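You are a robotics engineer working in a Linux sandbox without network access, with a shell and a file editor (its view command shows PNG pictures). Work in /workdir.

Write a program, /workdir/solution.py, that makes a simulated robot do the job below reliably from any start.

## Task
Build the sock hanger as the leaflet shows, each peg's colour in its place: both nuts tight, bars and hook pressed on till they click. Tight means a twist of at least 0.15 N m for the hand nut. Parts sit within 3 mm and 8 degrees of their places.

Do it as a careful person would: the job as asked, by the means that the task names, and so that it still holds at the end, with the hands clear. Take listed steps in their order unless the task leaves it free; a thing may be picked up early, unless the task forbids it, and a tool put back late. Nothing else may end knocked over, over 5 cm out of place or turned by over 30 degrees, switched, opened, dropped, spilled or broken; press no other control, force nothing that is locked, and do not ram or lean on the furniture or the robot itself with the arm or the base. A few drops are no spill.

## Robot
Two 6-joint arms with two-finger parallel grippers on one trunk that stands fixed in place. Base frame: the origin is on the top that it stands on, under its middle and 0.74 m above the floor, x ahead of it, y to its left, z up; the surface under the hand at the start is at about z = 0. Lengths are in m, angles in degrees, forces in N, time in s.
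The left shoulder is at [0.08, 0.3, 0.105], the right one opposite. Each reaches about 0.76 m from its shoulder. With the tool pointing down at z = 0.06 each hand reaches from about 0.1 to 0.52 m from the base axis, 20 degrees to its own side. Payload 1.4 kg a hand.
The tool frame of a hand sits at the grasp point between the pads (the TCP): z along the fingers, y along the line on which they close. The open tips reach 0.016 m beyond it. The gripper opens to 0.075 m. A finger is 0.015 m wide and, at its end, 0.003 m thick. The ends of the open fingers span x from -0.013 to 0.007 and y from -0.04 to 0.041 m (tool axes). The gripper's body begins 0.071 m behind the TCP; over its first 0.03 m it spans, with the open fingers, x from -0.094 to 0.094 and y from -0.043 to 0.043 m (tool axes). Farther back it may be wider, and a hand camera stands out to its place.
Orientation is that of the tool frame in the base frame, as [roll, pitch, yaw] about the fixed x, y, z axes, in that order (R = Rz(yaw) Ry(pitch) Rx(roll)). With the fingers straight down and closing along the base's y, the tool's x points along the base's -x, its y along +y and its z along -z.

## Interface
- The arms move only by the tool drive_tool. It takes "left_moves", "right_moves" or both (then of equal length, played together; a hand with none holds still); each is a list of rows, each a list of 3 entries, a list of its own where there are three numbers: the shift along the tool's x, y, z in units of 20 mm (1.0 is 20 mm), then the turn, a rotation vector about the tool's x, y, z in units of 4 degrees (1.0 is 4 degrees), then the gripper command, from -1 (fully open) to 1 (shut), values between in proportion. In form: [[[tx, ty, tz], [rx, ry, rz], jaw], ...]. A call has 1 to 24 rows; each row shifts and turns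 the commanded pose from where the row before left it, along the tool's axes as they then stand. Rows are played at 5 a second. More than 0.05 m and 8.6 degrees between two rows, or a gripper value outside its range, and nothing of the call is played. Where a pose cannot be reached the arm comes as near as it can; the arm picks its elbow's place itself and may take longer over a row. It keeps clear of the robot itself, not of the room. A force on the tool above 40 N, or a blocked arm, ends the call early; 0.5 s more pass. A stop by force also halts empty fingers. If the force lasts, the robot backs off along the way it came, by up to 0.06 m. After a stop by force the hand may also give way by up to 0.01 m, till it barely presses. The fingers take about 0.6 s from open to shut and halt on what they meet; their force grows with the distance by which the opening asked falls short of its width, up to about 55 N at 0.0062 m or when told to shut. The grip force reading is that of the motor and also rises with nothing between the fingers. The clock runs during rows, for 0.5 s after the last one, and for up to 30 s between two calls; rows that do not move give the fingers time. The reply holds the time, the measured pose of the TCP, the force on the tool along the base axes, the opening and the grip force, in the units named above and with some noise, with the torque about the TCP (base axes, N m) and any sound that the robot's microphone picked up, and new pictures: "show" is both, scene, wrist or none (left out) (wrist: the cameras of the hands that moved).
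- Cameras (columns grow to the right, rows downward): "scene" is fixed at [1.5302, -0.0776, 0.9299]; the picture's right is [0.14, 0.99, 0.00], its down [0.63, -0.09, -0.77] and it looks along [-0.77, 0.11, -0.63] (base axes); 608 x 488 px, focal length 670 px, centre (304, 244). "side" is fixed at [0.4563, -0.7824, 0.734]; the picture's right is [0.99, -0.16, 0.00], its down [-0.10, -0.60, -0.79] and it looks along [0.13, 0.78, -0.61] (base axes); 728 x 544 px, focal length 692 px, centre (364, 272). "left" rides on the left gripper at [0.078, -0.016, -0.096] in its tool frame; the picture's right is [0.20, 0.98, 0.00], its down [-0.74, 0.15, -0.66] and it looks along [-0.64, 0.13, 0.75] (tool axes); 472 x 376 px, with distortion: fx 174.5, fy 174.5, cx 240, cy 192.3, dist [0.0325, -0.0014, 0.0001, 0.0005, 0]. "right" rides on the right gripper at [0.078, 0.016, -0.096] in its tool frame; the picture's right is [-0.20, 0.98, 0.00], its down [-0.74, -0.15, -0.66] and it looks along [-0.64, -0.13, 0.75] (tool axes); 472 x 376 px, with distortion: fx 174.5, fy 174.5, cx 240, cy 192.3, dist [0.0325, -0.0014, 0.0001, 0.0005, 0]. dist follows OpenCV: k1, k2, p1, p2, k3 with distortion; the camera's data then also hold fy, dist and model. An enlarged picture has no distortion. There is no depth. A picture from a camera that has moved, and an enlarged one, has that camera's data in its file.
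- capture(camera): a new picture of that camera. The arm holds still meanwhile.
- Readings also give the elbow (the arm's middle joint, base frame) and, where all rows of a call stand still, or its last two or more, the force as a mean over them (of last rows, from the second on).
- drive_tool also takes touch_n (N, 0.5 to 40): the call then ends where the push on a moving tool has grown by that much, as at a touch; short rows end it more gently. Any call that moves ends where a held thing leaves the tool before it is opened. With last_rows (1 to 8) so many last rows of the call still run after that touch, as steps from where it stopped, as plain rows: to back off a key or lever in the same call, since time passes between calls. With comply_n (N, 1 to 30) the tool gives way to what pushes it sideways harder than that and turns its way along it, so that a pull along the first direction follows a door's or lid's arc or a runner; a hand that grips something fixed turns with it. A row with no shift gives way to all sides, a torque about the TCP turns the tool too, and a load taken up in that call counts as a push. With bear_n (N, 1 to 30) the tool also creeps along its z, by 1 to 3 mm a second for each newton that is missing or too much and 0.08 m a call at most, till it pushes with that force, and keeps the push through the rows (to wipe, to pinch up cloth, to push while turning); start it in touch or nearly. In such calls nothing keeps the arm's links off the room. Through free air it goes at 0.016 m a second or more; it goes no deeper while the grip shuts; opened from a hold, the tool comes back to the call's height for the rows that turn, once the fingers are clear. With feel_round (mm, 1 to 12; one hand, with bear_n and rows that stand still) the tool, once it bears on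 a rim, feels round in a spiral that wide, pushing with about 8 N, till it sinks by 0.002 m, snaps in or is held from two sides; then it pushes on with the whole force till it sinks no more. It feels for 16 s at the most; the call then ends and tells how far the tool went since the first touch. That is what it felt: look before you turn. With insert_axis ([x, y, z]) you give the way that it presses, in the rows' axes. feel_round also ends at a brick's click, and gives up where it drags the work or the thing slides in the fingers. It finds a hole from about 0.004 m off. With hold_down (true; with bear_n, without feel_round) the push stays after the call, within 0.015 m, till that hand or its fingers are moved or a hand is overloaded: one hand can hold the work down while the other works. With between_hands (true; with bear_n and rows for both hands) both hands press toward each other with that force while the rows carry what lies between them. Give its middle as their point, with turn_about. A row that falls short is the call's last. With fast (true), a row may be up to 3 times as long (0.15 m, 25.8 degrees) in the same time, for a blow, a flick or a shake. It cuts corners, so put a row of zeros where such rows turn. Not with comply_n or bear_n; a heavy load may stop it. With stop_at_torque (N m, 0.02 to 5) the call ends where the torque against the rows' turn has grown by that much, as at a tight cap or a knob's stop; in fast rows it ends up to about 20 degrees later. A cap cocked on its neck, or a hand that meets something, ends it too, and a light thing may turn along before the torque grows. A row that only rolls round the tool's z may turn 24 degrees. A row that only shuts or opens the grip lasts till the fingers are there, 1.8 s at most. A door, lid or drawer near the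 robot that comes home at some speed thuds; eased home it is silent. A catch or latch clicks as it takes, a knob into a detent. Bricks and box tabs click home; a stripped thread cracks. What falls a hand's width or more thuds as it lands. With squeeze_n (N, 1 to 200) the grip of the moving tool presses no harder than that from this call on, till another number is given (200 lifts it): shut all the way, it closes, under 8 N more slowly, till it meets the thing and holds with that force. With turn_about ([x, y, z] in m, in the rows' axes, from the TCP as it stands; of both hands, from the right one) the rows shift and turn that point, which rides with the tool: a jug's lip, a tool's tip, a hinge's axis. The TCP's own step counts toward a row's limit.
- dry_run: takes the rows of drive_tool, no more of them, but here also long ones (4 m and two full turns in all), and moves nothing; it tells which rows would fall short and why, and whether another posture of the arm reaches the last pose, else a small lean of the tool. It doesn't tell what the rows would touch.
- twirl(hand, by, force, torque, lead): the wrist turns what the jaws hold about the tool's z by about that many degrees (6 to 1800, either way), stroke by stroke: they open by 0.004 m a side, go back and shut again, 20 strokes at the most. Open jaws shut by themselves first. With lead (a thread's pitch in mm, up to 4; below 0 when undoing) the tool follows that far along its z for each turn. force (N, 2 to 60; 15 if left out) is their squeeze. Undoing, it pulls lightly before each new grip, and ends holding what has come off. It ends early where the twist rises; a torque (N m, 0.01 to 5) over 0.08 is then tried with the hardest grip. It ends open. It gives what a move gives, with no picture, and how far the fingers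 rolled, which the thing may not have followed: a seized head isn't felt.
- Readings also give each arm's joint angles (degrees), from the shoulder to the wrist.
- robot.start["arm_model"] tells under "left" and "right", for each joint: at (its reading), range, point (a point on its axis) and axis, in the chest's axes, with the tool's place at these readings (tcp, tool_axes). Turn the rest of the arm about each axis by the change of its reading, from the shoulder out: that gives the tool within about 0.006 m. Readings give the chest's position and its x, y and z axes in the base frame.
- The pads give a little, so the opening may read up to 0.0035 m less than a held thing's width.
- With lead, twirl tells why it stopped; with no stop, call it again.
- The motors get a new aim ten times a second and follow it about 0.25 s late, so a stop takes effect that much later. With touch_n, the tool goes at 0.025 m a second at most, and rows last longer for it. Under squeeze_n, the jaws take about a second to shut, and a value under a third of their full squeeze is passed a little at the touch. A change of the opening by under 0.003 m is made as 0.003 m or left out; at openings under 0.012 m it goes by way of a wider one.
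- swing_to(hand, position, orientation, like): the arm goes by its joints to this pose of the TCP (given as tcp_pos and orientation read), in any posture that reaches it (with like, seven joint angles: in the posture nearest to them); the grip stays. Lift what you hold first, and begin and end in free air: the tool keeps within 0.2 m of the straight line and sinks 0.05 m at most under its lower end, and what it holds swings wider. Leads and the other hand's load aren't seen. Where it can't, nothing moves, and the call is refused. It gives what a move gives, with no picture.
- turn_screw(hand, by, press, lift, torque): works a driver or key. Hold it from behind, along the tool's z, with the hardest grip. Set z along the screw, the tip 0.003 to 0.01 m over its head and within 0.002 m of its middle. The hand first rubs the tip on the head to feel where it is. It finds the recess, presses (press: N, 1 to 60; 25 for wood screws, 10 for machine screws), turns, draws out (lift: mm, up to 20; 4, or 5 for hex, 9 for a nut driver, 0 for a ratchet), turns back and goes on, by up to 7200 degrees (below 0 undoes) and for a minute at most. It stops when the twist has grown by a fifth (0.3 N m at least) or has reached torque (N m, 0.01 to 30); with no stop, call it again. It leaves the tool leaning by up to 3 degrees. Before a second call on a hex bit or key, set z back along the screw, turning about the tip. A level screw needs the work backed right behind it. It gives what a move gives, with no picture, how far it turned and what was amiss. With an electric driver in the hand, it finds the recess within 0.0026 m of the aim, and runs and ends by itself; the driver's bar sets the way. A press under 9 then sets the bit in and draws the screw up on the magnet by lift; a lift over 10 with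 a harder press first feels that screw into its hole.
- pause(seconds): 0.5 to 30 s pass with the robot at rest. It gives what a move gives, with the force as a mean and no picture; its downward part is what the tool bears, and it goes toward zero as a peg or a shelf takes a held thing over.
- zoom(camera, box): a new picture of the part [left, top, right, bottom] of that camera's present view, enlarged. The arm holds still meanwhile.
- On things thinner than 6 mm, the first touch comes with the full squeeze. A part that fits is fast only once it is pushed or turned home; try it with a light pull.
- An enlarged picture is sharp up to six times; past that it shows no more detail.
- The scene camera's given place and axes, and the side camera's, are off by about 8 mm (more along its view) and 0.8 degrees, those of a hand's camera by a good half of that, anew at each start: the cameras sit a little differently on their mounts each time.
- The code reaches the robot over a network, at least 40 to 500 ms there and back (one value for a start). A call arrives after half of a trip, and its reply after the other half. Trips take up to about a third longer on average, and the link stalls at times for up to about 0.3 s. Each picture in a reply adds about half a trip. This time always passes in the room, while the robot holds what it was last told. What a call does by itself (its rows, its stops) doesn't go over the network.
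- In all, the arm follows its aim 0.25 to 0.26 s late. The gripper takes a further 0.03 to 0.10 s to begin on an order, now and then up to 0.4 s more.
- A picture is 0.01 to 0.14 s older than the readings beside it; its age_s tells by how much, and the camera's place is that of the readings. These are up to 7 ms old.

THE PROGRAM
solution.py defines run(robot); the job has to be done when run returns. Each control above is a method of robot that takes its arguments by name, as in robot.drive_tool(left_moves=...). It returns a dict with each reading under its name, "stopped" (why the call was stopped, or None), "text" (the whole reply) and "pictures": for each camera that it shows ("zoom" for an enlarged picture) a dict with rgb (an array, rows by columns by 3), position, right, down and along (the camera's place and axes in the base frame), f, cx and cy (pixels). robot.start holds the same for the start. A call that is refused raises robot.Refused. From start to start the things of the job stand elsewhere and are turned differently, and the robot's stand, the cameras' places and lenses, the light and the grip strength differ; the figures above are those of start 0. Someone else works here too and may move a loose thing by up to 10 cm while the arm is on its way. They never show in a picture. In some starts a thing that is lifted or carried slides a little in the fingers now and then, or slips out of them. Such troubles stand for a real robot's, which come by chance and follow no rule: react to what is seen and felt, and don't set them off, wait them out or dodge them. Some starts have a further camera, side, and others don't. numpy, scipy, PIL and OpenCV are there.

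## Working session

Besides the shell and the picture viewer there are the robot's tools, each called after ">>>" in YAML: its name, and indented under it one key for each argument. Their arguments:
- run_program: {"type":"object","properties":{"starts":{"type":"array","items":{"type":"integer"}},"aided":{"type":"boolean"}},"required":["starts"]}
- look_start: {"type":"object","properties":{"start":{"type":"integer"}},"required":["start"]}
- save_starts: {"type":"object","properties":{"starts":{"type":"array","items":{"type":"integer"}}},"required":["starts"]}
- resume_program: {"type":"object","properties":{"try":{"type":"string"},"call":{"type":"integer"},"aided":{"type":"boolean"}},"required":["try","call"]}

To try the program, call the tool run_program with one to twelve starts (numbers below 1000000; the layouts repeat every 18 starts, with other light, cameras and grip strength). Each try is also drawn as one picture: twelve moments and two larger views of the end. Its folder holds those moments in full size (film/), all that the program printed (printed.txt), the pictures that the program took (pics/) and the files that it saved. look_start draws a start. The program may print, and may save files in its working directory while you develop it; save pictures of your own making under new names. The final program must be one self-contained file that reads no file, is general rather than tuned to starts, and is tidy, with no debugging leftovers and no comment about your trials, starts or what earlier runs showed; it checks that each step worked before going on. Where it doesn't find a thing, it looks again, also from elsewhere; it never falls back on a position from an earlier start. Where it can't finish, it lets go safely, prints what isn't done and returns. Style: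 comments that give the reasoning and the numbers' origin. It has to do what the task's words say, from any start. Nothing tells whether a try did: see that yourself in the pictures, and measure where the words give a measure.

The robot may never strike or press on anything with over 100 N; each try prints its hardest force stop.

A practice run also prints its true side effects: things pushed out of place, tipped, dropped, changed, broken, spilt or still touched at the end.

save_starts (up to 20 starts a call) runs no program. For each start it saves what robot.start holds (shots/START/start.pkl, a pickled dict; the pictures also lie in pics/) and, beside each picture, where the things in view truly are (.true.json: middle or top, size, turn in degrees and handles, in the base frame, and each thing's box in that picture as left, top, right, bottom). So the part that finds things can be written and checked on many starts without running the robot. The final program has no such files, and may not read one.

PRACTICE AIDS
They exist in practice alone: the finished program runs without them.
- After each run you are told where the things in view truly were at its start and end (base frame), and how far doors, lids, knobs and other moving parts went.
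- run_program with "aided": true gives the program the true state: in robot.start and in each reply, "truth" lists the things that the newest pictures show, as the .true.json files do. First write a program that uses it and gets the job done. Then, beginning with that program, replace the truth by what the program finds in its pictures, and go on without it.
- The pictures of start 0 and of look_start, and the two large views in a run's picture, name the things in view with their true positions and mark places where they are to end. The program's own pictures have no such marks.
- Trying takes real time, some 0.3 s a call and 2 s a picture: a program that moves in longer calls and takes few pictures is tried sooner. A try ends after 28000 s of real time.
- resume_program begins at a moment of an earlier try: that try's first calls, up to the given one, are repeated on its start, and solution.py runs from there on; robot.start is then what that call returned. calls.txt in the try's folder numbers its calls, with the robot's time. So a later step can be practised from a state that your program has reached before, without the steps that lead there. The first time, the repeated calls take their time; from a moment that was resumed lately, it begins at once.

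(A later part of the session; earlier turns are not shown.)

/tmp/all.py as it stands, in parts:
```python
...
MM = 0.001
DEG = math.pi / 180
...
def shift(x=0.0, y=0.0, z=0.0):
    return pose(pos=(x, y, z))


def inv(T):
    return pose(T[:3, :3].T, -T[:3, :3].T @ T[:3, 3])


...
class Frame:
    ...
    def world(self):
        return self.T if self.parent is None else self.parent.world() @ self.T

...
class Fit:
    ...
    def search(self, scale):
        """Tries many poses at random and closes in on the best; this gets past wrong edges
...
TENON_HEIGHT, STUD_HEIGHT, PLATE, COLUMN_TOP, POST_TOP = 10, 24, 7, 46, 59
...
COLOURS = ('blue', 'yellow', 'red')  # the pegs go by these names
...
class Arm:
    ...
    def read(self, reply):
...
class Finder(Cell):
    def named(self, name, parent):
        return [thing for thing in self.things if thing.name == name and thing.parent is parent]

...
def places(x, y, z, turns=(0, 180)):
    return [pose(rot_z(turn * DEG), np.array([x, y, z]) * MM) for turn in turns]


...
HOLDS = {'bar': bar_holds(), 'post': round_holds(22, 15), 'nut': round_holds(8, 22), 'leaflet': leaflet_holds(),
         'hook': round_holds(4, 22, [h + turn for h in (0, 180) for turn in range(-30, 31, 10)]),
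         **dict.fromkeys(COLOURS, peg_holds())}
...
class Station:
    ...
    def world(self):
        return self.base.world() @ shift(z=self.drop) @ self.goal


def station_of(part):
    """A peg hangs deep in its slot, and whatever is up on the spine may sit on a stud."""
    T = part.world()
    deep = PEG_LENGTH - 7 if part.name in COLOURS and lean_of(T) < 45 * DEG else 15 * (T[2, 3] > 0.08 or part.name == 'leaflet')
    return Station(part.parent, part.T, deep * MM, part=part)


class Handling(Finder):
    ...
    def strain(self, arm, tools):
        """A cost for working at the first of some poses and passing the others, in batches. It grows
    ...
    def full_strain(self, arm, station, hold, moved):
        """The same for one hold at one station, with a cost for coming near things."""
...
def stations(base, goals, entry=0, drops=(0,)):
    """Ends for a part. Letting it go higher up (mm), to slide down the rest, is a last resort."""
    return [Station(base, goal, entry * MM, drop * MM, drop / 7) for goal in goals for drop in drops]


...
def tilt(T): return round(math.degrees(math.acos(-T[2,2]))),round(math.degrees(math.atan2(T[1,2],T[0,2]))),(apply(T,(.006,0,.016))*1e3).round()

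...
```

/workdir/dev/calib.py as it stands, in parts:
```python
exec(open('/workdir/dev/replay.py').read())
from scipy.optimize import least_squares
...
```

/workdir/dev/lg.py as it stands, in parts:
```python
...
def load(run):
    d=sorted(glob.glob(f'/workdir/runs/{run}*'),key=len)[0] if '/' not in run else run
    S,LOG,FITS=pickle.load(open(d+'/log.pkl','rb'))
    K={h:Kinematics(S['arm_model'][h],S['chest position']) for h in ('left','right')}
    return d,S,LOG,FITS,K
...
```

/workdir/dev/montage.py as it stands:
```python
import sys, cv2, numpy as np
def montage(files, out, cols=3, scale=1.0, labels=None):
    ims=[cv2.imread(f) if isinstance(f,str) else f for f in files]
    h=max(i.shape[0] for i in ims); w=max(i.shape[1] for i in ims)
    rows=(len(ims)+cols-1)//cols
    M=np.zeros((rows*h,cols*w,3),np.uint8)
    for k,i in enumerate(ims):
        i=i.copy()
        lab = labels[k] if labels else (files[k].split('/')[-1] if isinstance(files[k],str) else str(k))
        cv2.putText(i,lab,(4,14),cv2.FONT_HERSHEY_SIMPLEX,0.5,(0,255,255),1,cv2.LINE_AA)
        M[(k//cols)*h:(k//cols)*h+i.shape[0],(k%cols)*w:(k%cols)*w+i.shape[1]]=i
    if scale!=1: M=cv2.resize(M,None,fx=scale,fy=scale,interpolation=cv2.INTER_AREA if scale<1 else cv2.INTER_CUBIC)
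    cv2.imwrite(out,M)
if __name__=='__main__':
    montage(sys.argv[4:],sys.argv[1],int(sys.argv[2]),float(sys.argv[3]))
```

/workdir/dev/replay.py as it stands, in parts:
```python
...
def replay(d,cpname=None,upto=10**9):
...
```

View /workdir/view/m53.png

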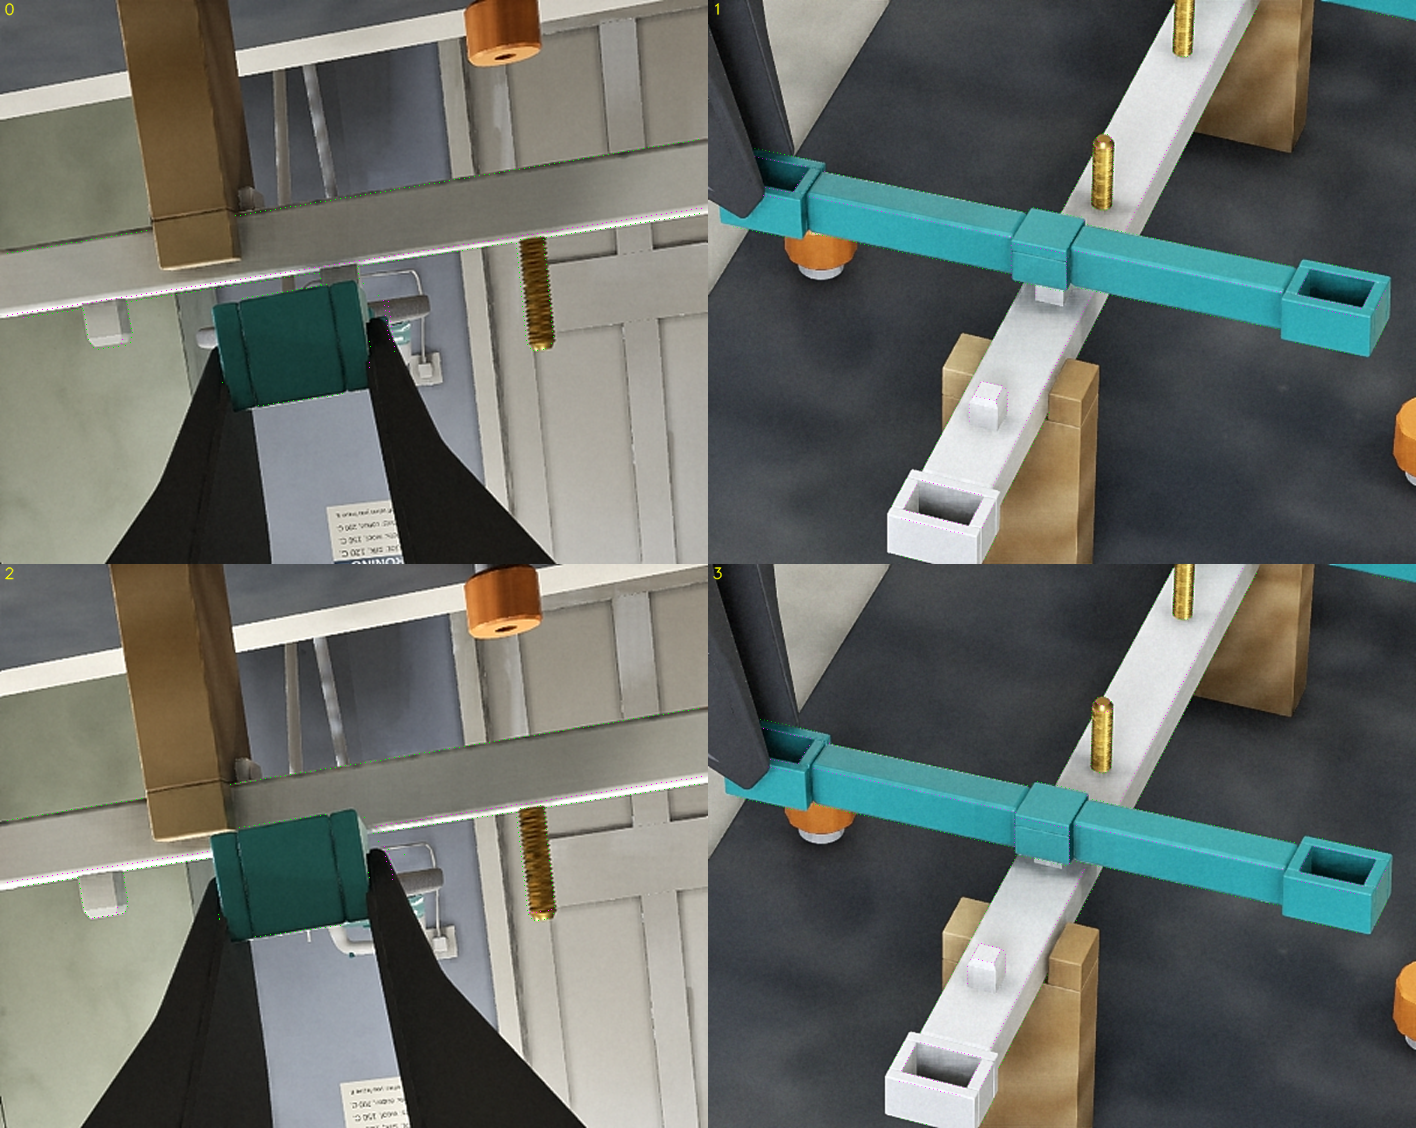

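```bash
cd /workdir; for s in 039_start1 039_start10 039_start13 039_start14 039_start3 039_start8 039_start9; do echo $s $(grep "plan bar" runs/$s/trace.txt | sed -E "s/.*plan bar ([0-9.]+) .*\(([0-9]+), -?[0-9]+\)\)\]/\2(\1)/") $(ls runs/$s/pics/000_side.png 2>/dev/null | wc -l) ; done; export OMP_NUM_THREADS=1 OPENBLAS_NUM_THREADS=1; cat > /tmp/v.py <<'E'
exec(open('/workdir/dev/replay.py').read())
c=replay('039_start9','staged'); a=c.arms[1]
bars=sorted(c.named('bar',c.tray),key=lambda b:b.T[0,3])
for k,x in enumerate((-135,-80,80,135)):
    b=bars[k]; st=station_of(b); out={}
    for h in HOLDS['bar']:
        for e in stations(c.spine,places(x,0,0),TENON_HEIGHT,[3]):
            if c.strain(a,np.array([st.world()@h.reach]))+c.strain(a,np.array([e.world()@h.T]))<30:
                cost=c.full_strain(a,st,h,[])+c.full_strain(a,e,h,[b])+h.cost
                key=(abs(round(h.T[1,3]*100)),tilt(h.T)[0]); out[key]=min(out.get(key,99),cost)
    print(x,[(k,round(float(v),1)) for k,v in sorted(out.items(),key=lambda kv:kv[1])[:9] if v<99])
    b.parent=c.spine; b.T=shift(x*MM)
E
python3 /tmp/v.py
```

```text
039_start1 56(2.8) 56(3.6) 56(4.9) 56(7.7) 1
039_start10 56(2.7) 53(3.4) 56(4.3) 57(6.7) 1
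039_start13 50(2.5) 56(2.8) 56(3.6) 57(5.0) 1
039_start14 53(2.6) 57(3.0) 57(3.7) 57(5.6) 1
039_start3 50(2.4) 56(2.7) 56(3.5) 56(4.7) 1
039_start8 47(2.3) 57(2.6) 57(3.3) 56(4.3) 1
039_start9 53(2.6) 56(3.0) 56(3.8) 57(5.6) 1
-135 [((3, 53), 2.1), ((3, 56), 2.1), ((3, 50), 2.2), ((3, 47), 2.3), ((3, 44), 2.6), ((9, 44), 2.6), ((9, 47), 2.6), ((9, 41), 2.6), ((9, 50), 2.6)]
-80 [((3, 56), 2.5), ((3, 53), 2.7), ((9, 53), 2.8), ((9, 50), 2.8), ((9, 47), 2.9), ((9, 56), 2.9), ((9, 44), 3.0), ((3, 50), 3.2), ((9, 41), 3.3)]
80 [((9, 56), 3.3), ((9, 53), 3.4), ((9, 50), 3.7), ((3, 56), 4.3), ((9, 47), 4.3), ((4, 56), 4.8), ((9, 44), 5.2), ((3, 53), 6.0), ((4, 53), 6.2)]
135 [((9, 56), 5.0), ((9, 53), 5.6), ((9, 50), 6.4), ((9, 47), 7.7), ((9, 59), 12.2), ((6, 59), 13.9)]
```

```bash
cd /workdir; cat > /tmp/b.py <<'E'
import re,sys,glob,numpy as np
np.set_printoptions(precision=1,suppress=True,linewidth=200)
rows={}
for f in sorted(glob.glob('/workdir/runs/039_*/trace.txt')):
    key=None
    for l in open(f):
        m=re.search(r'\] plan (\w+) .*?\[(.*)\]$',l)
        if m:
            legs=eval('['+m.group(2)+']'); e=legs[1]; k=m.group(1); key=('peg' if k in('blue','yellow','red') else k)+(str(round(e[1][0]/10)) if k=='bar' else '')
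        m=re.search(r'peck (\d+) .* seen \[(.*?)\]',l)
        if m and key:
            s=np.array(m.group(2).split(),float)
            if s[2]>-3.5: rows.setdefault(key,[]).append(s.round(1).tolist())
for k in sorted(rows): print(k,str(rows[k][:14]).replace(' ',''))
E
python3 /tmp/b.py
```

```text
bar-14 [[0.3,5.2,-0.2],[1.0,2.8,0.4],[0.2,1.0,-1.3],[0.1,0.6,-1.7],[-0.1,4.6,0.0]]
bar-8 [[-0.2,4.3,0.3],[-0.6,0.3,-2.0],[-0.2,1.1,-1.0]]
bar14 [[2.2,3.1,0.2],[0.1,-0.3,-3.0],[-0.1,0.4,-3.1],[0.8,2.1,-0.3],[2.0,1.5,-0.7]]
bar8 [[0.0,2.4,0.5],[0.2,3.2,-0.8],[-0.8,3.4,-1.8],[1.0,0.8,-1.2],[0.4,0.8,-1.5],[1.1,-1.3,-1.4],[1.7,-0.0,-1.1],[-0.4,-0.1,-2.0],[0.8,-2.3,-1.5],[0.4,-1.3,-1.8],[0.4,0.1,-2.0],[1.3,1.7,-0.9],[1.2,1.8,-0.9],[0.6,-0.3,-1.3]]
hook [[0.8,0.6,-2.5]]
nut [[3.3,0.0,-0.8],[4.6,1.0,-0.2],[2.2,6.0,-0.7],[6.0,2.4,-0.7],[0.8,0.6,-1.6],[0.8,1.0,-1.5],[0.6,0.6,-1.7],[1.5,6.4,-0.4]]
peg [[-2.4,1.2,-0.1],[1.7,2.3,-1.0],[1.6,1.5,-0.8],[1.5,1.5,-1.0],[4.3,4.6,-0.2],[-3.2,-2.2,0.5],[1.4,-1.9,0.2],[0.9,0.7,-3.2]]
post [[3.5,0.2,-0.1],[1.2,1.8,-0.2],[2.6,-0.3,-0.0]]
```

```bash
cd /workdir; export OMP_NUM_THREADS=1 OPENBLAS_NUM_THREADS=1; cat > /tmp/v.py <<'E'
exec(open('/workdir/dev/lg.py').read())
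np.set_printoptions(precision=1,suppress=True,linewidth=200)
res={}
for s in (1,3,8,9,10,13,14):
    d,S,LOG,FF,K=load('039_start%d'%s)
    tr=open(d+'/trace.txt').read().split('\n'); out=[]
    for i,l in enumerate(tr):
        if '  grip [' in l:
            nxt=[m for m in tr[i+1:i+5] if '] fit ' in m][:1]
            if not nxt: continue
            F=FF[int(nxt[0].split('fit ')[1].split()[0])]
            fr=[f for f in F['free'] if f[0] in('bar','blue','yellow','red','nut','post','hook')]
            hs=[f for f in F['free'] if f[0] in('left','right')]
            if not fr or not hs: continue
            P=inv(hs[0][1])@fr[0][1]
            if np.linalg.norm(P[:3,3])>.12: continue
            k=np.argmax(np.abs(P[1,:3])); n=P[:3,k]*np.sign(P[1,k]); name=fr[0][0]
            if name=='bar': out.append(np.r_[P[1,3]*1e3,n[0]/DEG,n[2]/DEG,np.linalg.norm(P[:3,3])*1e3])
            elif name in COLOURS: res.setdefault((hs[0][0],k),[]).append(np.r_[P[1,3]*1e3,n[0]/DEG,n[2]/DEG])
    print(s,*out[:4])
for k,v in res.items(): print(k,len(v),np.mean(v,0),np.std(v,0))
E
python3 /tmp/v.py; ls shots/*/pics/000_side.png | wc -l; ls -d shots/* | wc -l
```

```text
1 [-0.  -0.9 -0.7 36.4] [ 0.1 -1.1 -0.9 96.3] [-0.2 -1.6 -1.1 97.5] [-1.9 -0.1 -0.3 97.6]
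3 [ 0.4 -0.5 -0.6 36.9] [ 0.6 -0.7 -0.2 35.3] [ 0.7 -1.1 -1.3 93.9] [ 1.4 -1.5 -2.2 93.5]
8 [ 0.   0.1 -0.2 37.7] [ 0.8 -0.1 -0.4 34. ] [ 0.8 -0.5 -1.  38.4] [ 1.4 -0.4 -0.8 93.2]
9 [ 0.  -0.4 -0.6 38.7] [ 1.1 -0.9 -1.1 37.2] [ 2.  -0.8 -2.2 94.8] [ 1.2 -0.8 -1.5 94.5]
10 [-0.6 -0.8 -0.1 37.8] [-0.3 -1.3 -0.7 95.7] [-0.4 -1.  -0.4 96.4] [-1.6 -1.8  0.2 95. ]
13 [-0.9  1.7  1.8 36.1] [-0.9  1.3  1.5 37.3] [ 0.5 -1.3 -1.3 95.1] [ 1.  -1.2 -1.6 91.3]
14 [-0.8 -0.9  0.1 37.5] [-0.6 -0.6  0.1 37.6] [ 0.2 -1.5 -0.5 95.4] [-0.9  4.3  3.6 92.7]
('right', np.int64(0)) 35 [-0.2 -1.1  1.1] [0.3 0.9 1. ]
('left', np.int64(0)) 8 [ 0.2  1.  -0.8] [0.4 1.6 1.3]
('left', np.int64(1)) 4 [-0.1 -0.6  0.5] [0.2 0.2 0.4]
26
26
```

```bash
cd /workdir; wc -l src/*
```

```text
   102 src/10_math.py
   133 src/20_shape.py
   316 src/30_vision.py
    91 src/40_kinematics.py
   132 src/50_things.py
   304 src/60_arm.py
   202 src/70_cell.py
   411 src/75_finding.py
   482 src/80_handling.py
   213 src/85_job.py
  2386 total
```

```bash
cd /workdir; cat src/10_math.py src/20_shape.py
```

```text
import contextlib
import itertools
import math

import cv2
import numpy as np
from scipy.linalg import block_diag
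from scipy.spatial.transform import Rotation

MM = 0.001
DEG = math.pi / 180
UP = np.array([0.0, 0.0, 1.0])


# ---------------------------------------------------------------- poses

def pose(rot=None, pos=None):
    out = np.eye(4)
    if rot is not None:
        out[:3, :3] = rot
    if pos is not None:
        out[:3, 3] = pos
    return out


def shift(x=0.0, y=0.0, z=0.0):
    return pose(pos=(x, y, z))


def inv(T):
    return pose(T[:3, :3].T, -T[:3, :3].T @ T[:3, 3])


def apply(T, points):
    return np.asarray(points, float) @ T[:3, :3].T + T[:3, 3]


def rot_exp(vector):
    return cv2.Rodrigues(np.asarray(vector, float))[0]


def rot_log(rot):
    return Rotation.from_matrix(rot).as_rotvec()


def rot_x(angle):
    return rot_exp((angle, 0, 0))


def rot_y(angle):
    return rot_exp((0, angle, 0))


def rot_z(angle):
    return rot_exp((0, 0, angle))


def step_pose(T, step):
    """T shifted by step[:3] and turned by step[3:], both along its own axes."""
    return T @ pose(rot_exp(step[3:]), step[:3])


def pose_step(A, B):
    """The step that step_pose needs to get from A to B."""
    D = inv(A) @ B
    return np.r_[D[:3, 3], rot_log(D[:3, :3])]


def blend(A, B, part):
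    return step_pose(A, part * pose_step(A, B))


def yaw_of(T):
    return math.atan2(T[1, 0], T[0, 0])


def lean_of(T):
    return math.acos(min(1.0, T[2, 2]))


def wrap(angle, period=2 * math.pi):
    return (angle + period / 2) % period - period / 2


def unit(vectors):
    return vectors / np.maximum(np.linalg.norm(vectors, axis=-1, keepdims=True), 1e-12)


def best_of(entries):
    return max(entries, key=lambda entry: entry[0])


def spread(shift_mm, turn_deg):
    """Covariance of a pose from standard deviations (one number, or one per axis)."""
    return np.diag(np.r_[np.broadcast_to(shift_mm, 3) * MM, np.broadcast_to(turn_deg, 3) * DEG] ** 2)


def standing(shift_mm, turn_deg):
    """Covariance of the pose of a thing that stands on a level surface."""
    return spread((shift_mm, shift_mm, 0.01), (0.01, 0.01, turn_deg))



# ---------------------------------------------------------------- shapes

# Surface colours as the cameras show them in even light (RGB).
PAINT = {'mat': (69, 70, 74), 'table': (195, 192, 184), 'white': (215, 215, 218),
         'teal': (45, 145, 145), 'wood': (165, 122, 72), 'orange': (215, 130, 45),
         'brass': (170, 135, 40), 'grey': (126, 129, 136), 'blue': (40, 95, 190),
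         'yellow': (195, 168, 40), 'red': (180, 42, 46), 'black': (26, 26, 27),
         'steel': (105, 105, 108), 'hole': (35, 25, 20), 'paper': (205, 203, 200),
         'clear': (0, 0, 0)}  # clear things are in the arms' way, but hide nothing
PAINTS = list(PAINT)


class Solid:
    """A convex piece between two like polygons, with its edges rounded by `r`.
    `lines` says which edges are looked for in pictures: all, the outline or none."""

    def __init__(self, low, high, paint, r=0.0, lines='all'):
        low, high = np.asarray(low, float), np.asarray(high, float)
        n, nxt = len(low), np.roll(np.arange(len(low)), -1)
        self.corners = np.r_[low, high]
        middle = self.corners.mean(0)
        normals = unit(np.r_[np.cross(high[nxt] - low, high - low[nxt]),
                             [np.cross(ring - middle, ring[nxt] - middle).sum(0) for ring in (low, high)]])
        centres = np.r_[(low + low[nxt] + high + high[nxt]) / 4, [low.mean(0), high.mean(0)]]
        normals *= np.sign(np.sum(normals * (centres - middle), 1))[:, None]
        self.planes = np.c_[normals, (self.corners @ normals.T).max(0) + r]
        sides = normals[:n]
        self.a, self.b = np.r_[low, high, low[nxt]], np.r_[low[nxt], high[nxt], high[nxt]]
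        self.n1 = np.r_[sides, sides, sides]
        self.n2 = np.r_[np.tile(normals[n], (n, 1)), np.tile(normals[n + 1], (n, 1)), sides[nxt]]
        self.ball = np.r_[middle, np.linalg.norm(self.corners - middle, axis=1).max() + r]
        self.paint, self.r, self.lines = PAINTS.index(paint), r, lines


def oblong(x, y, z):
    return [(x[0], y[0], z), (x[1], y[0], z), (x[1], y[1], z), (x[0], y[1], z)]


def about(middle, width):
    return middle - width / 2, middle + width / 2


def box(x, y, z, paint, r=0.0, lines='all'):
    """A box over the given ranges (mm)."""
    x, y, z = (np.array([min(span) + r, max(span) - r]) * MM for span in (x, y, z))
    return Solid(oblong(x, y, z[0]), oblong(x, y, z[1]), paint, r * MM, lines)


def taper(x0, y0, z0, x1, y1, z1, paint, lines='all'):
    """A piece that runs from one oblong to another (mm)."""
    return Solid(np.array(oblong(x0, y0, z0)) * MM, np.array(oblong(x1, y1, z1)) * MM, paint, 0.0, lines)


def rod(a, b, radius, paint, end_radius=None, sides=20, lines='all'):
    """A round piece from point a to point b (mm)."""
    a, b = np.array(a, float), np.array(b, float)
    axis = unit(b - a)
    e1 = unit(np.cross(axis, (0.0, 1.0, 0.0) if abs(axis[1]) < 0.9 else (1.0, 0.0, 0.0)))
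    angles = np.arange(sides) * 2 * math.pi / sides
    ring = np.outer(np.cos(angles), e1) + np.outer(np.sin(angles), np.cross(axis, e1))
    ring *= 2 / (1 + math.cos(math.pi / sides))
    return Solid((a + radius * ring) * MM, (b + (end_radius or radius) * ring) * MM, paint, 0.0, lines)


class Shape:
    """Solids gathered into arrays, for casting rays, measuring gaps and drawing edges."""

    def __init__(self, solids):
        self.solids = solids
        most = max(len(s.planes) for s in solids)
        self.planes = np.array([s.planes[np.arange(most) % len(s.planes)] for s in solids])
        self.balls = np.array([s.ball for s in solids])
        self.paints = np.array([s.paint for s in solids])
        self.a, self.b, self.n1, self.n2 = (np.concatenate([getattr(s, key) for s in solids])
                                            for key in ('a', 'b', 'n1', 'n2'))
        self.owner = np.concatenate([np.full(len(s.a), i) for i, s in enumerate(solids)])
        self.r = np.array([s.r for s in solids])[self.owner]
        lines = np.array([s.lines for s in solids])[self.owner]
        self.drawn = lines != 'none'
        self.sharp = (lines == 'all') & (np.sum(self.n1 * self.n2, 1) < math.cos(35 * DEG))
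        self.corners = np.concatenate([s.corners for s in solids])
        self.low, self.high = self.corners.min(0) - self.r.max(), self.corners.max(0) + self.r.max()
        self.middle, self.radius = (self.low + self.high) / 2, np.linalg.norm(self.high - self.low) / 2

    def cast(self, origin, rays, skip=None):
        """Distance to, and paint of, the first solid on each unit ray (inf and -1 for none)."""
        to_ball = self.balls[:, :3] - origin
        along = rays @ to_ball.T
        near = (np.sum(to_ball ** 2, 1) - along ** 2 < self.balls[:, 3] ** 2) & (along > -self.balls[:, 3])
        near &= self.paints != PAINTS.index('clear')
        if skip is not None:
            near[np.arange(len(rays)), skip] = False
        ray, solid = np.nonzero(near)
        room = (self.planes[:, :, 3] - self.planes[:, :, :3] @ origin)[solid]
        rate = np.einsum('kpi,ki->kp', self.planes[solid, :, :3], rays[ray])
        at = room / np.where(np.abs(rate) < 1e-9, 1e-9, rate)
        enter = np.where(rate <= -1e-9, at, -np.inf).max(1)
        hit = (enter < np.where(rate > -1e-9, at, np.inf).min(1)) & (enter > 0)
        order = np.argsort(-enter[hit])
        distance, paint = np.full(len(rays), np.inf), np.full(len(rays), -1)
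        distance[ray[hit][order]] = enter[hit][order]
        paint[ray[hit][order]] = self.paints[solid[hit][order]]
        return distance, paint

    def gap(self, points, reach=0.05):
        """Distance of each point from the shape, somewhat short near corners; `reach` at most."""
        flat = points.reshape(-1, 3)
        out = np.full(len(flat), reach)
        close = np.nonzero(np.all((flat > self.low - reach) & (flat < self.high + reach), 1))[0]
        flat = flat[close].T
        for solid in self.solids if len(close) else ():
            out[close] = np.minimum(out[close], (solid.planes[:, :3] @ flat - solid.planes[:, 3:]).max(0))
        return out.reshape(points.shape[:-1])

    def skin(self, spacing):
        """Points on the surface, about `spacing` apart, the corners among them."""
        points = []
        for solid in self.solids:
            low, high = np.split(solid.corners, 2)
            count = int(np.linalg.norm(high - low, axis=1).max() / spacing) + 2
            rings = [low + t * (high - low) for t in np.linspace(0, 1, count)]
            for cap in (low, high):
                count = int(np.linalg.norm(cap - cap.mean(0), axis=1).max() / spacing) + 2
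                rings += [cap.mean(0) + t * (cap - cap.mean(0)) for t in np.linspace(0, 1, count)[:-1]]
            for ring in rings:
                for a, b in zip(ring, np.roll(ring, 1, 0)):
                    points.append(np.linspace(a, b, int(np.linalg.norm(b - a) / spacing) + 1, endpoint=False))
        points = np.concatenate(points)
        points = points[np.argsort(-np.linalg.norm(points - self.middle, axis=1))]
        points = points[self.gap(points) > -self.r.max() - 0.5 * MM]
        return points[np.unique(np.floor(points / (0.8 * spacing)), axis=0, return_index=True)[1]]
```

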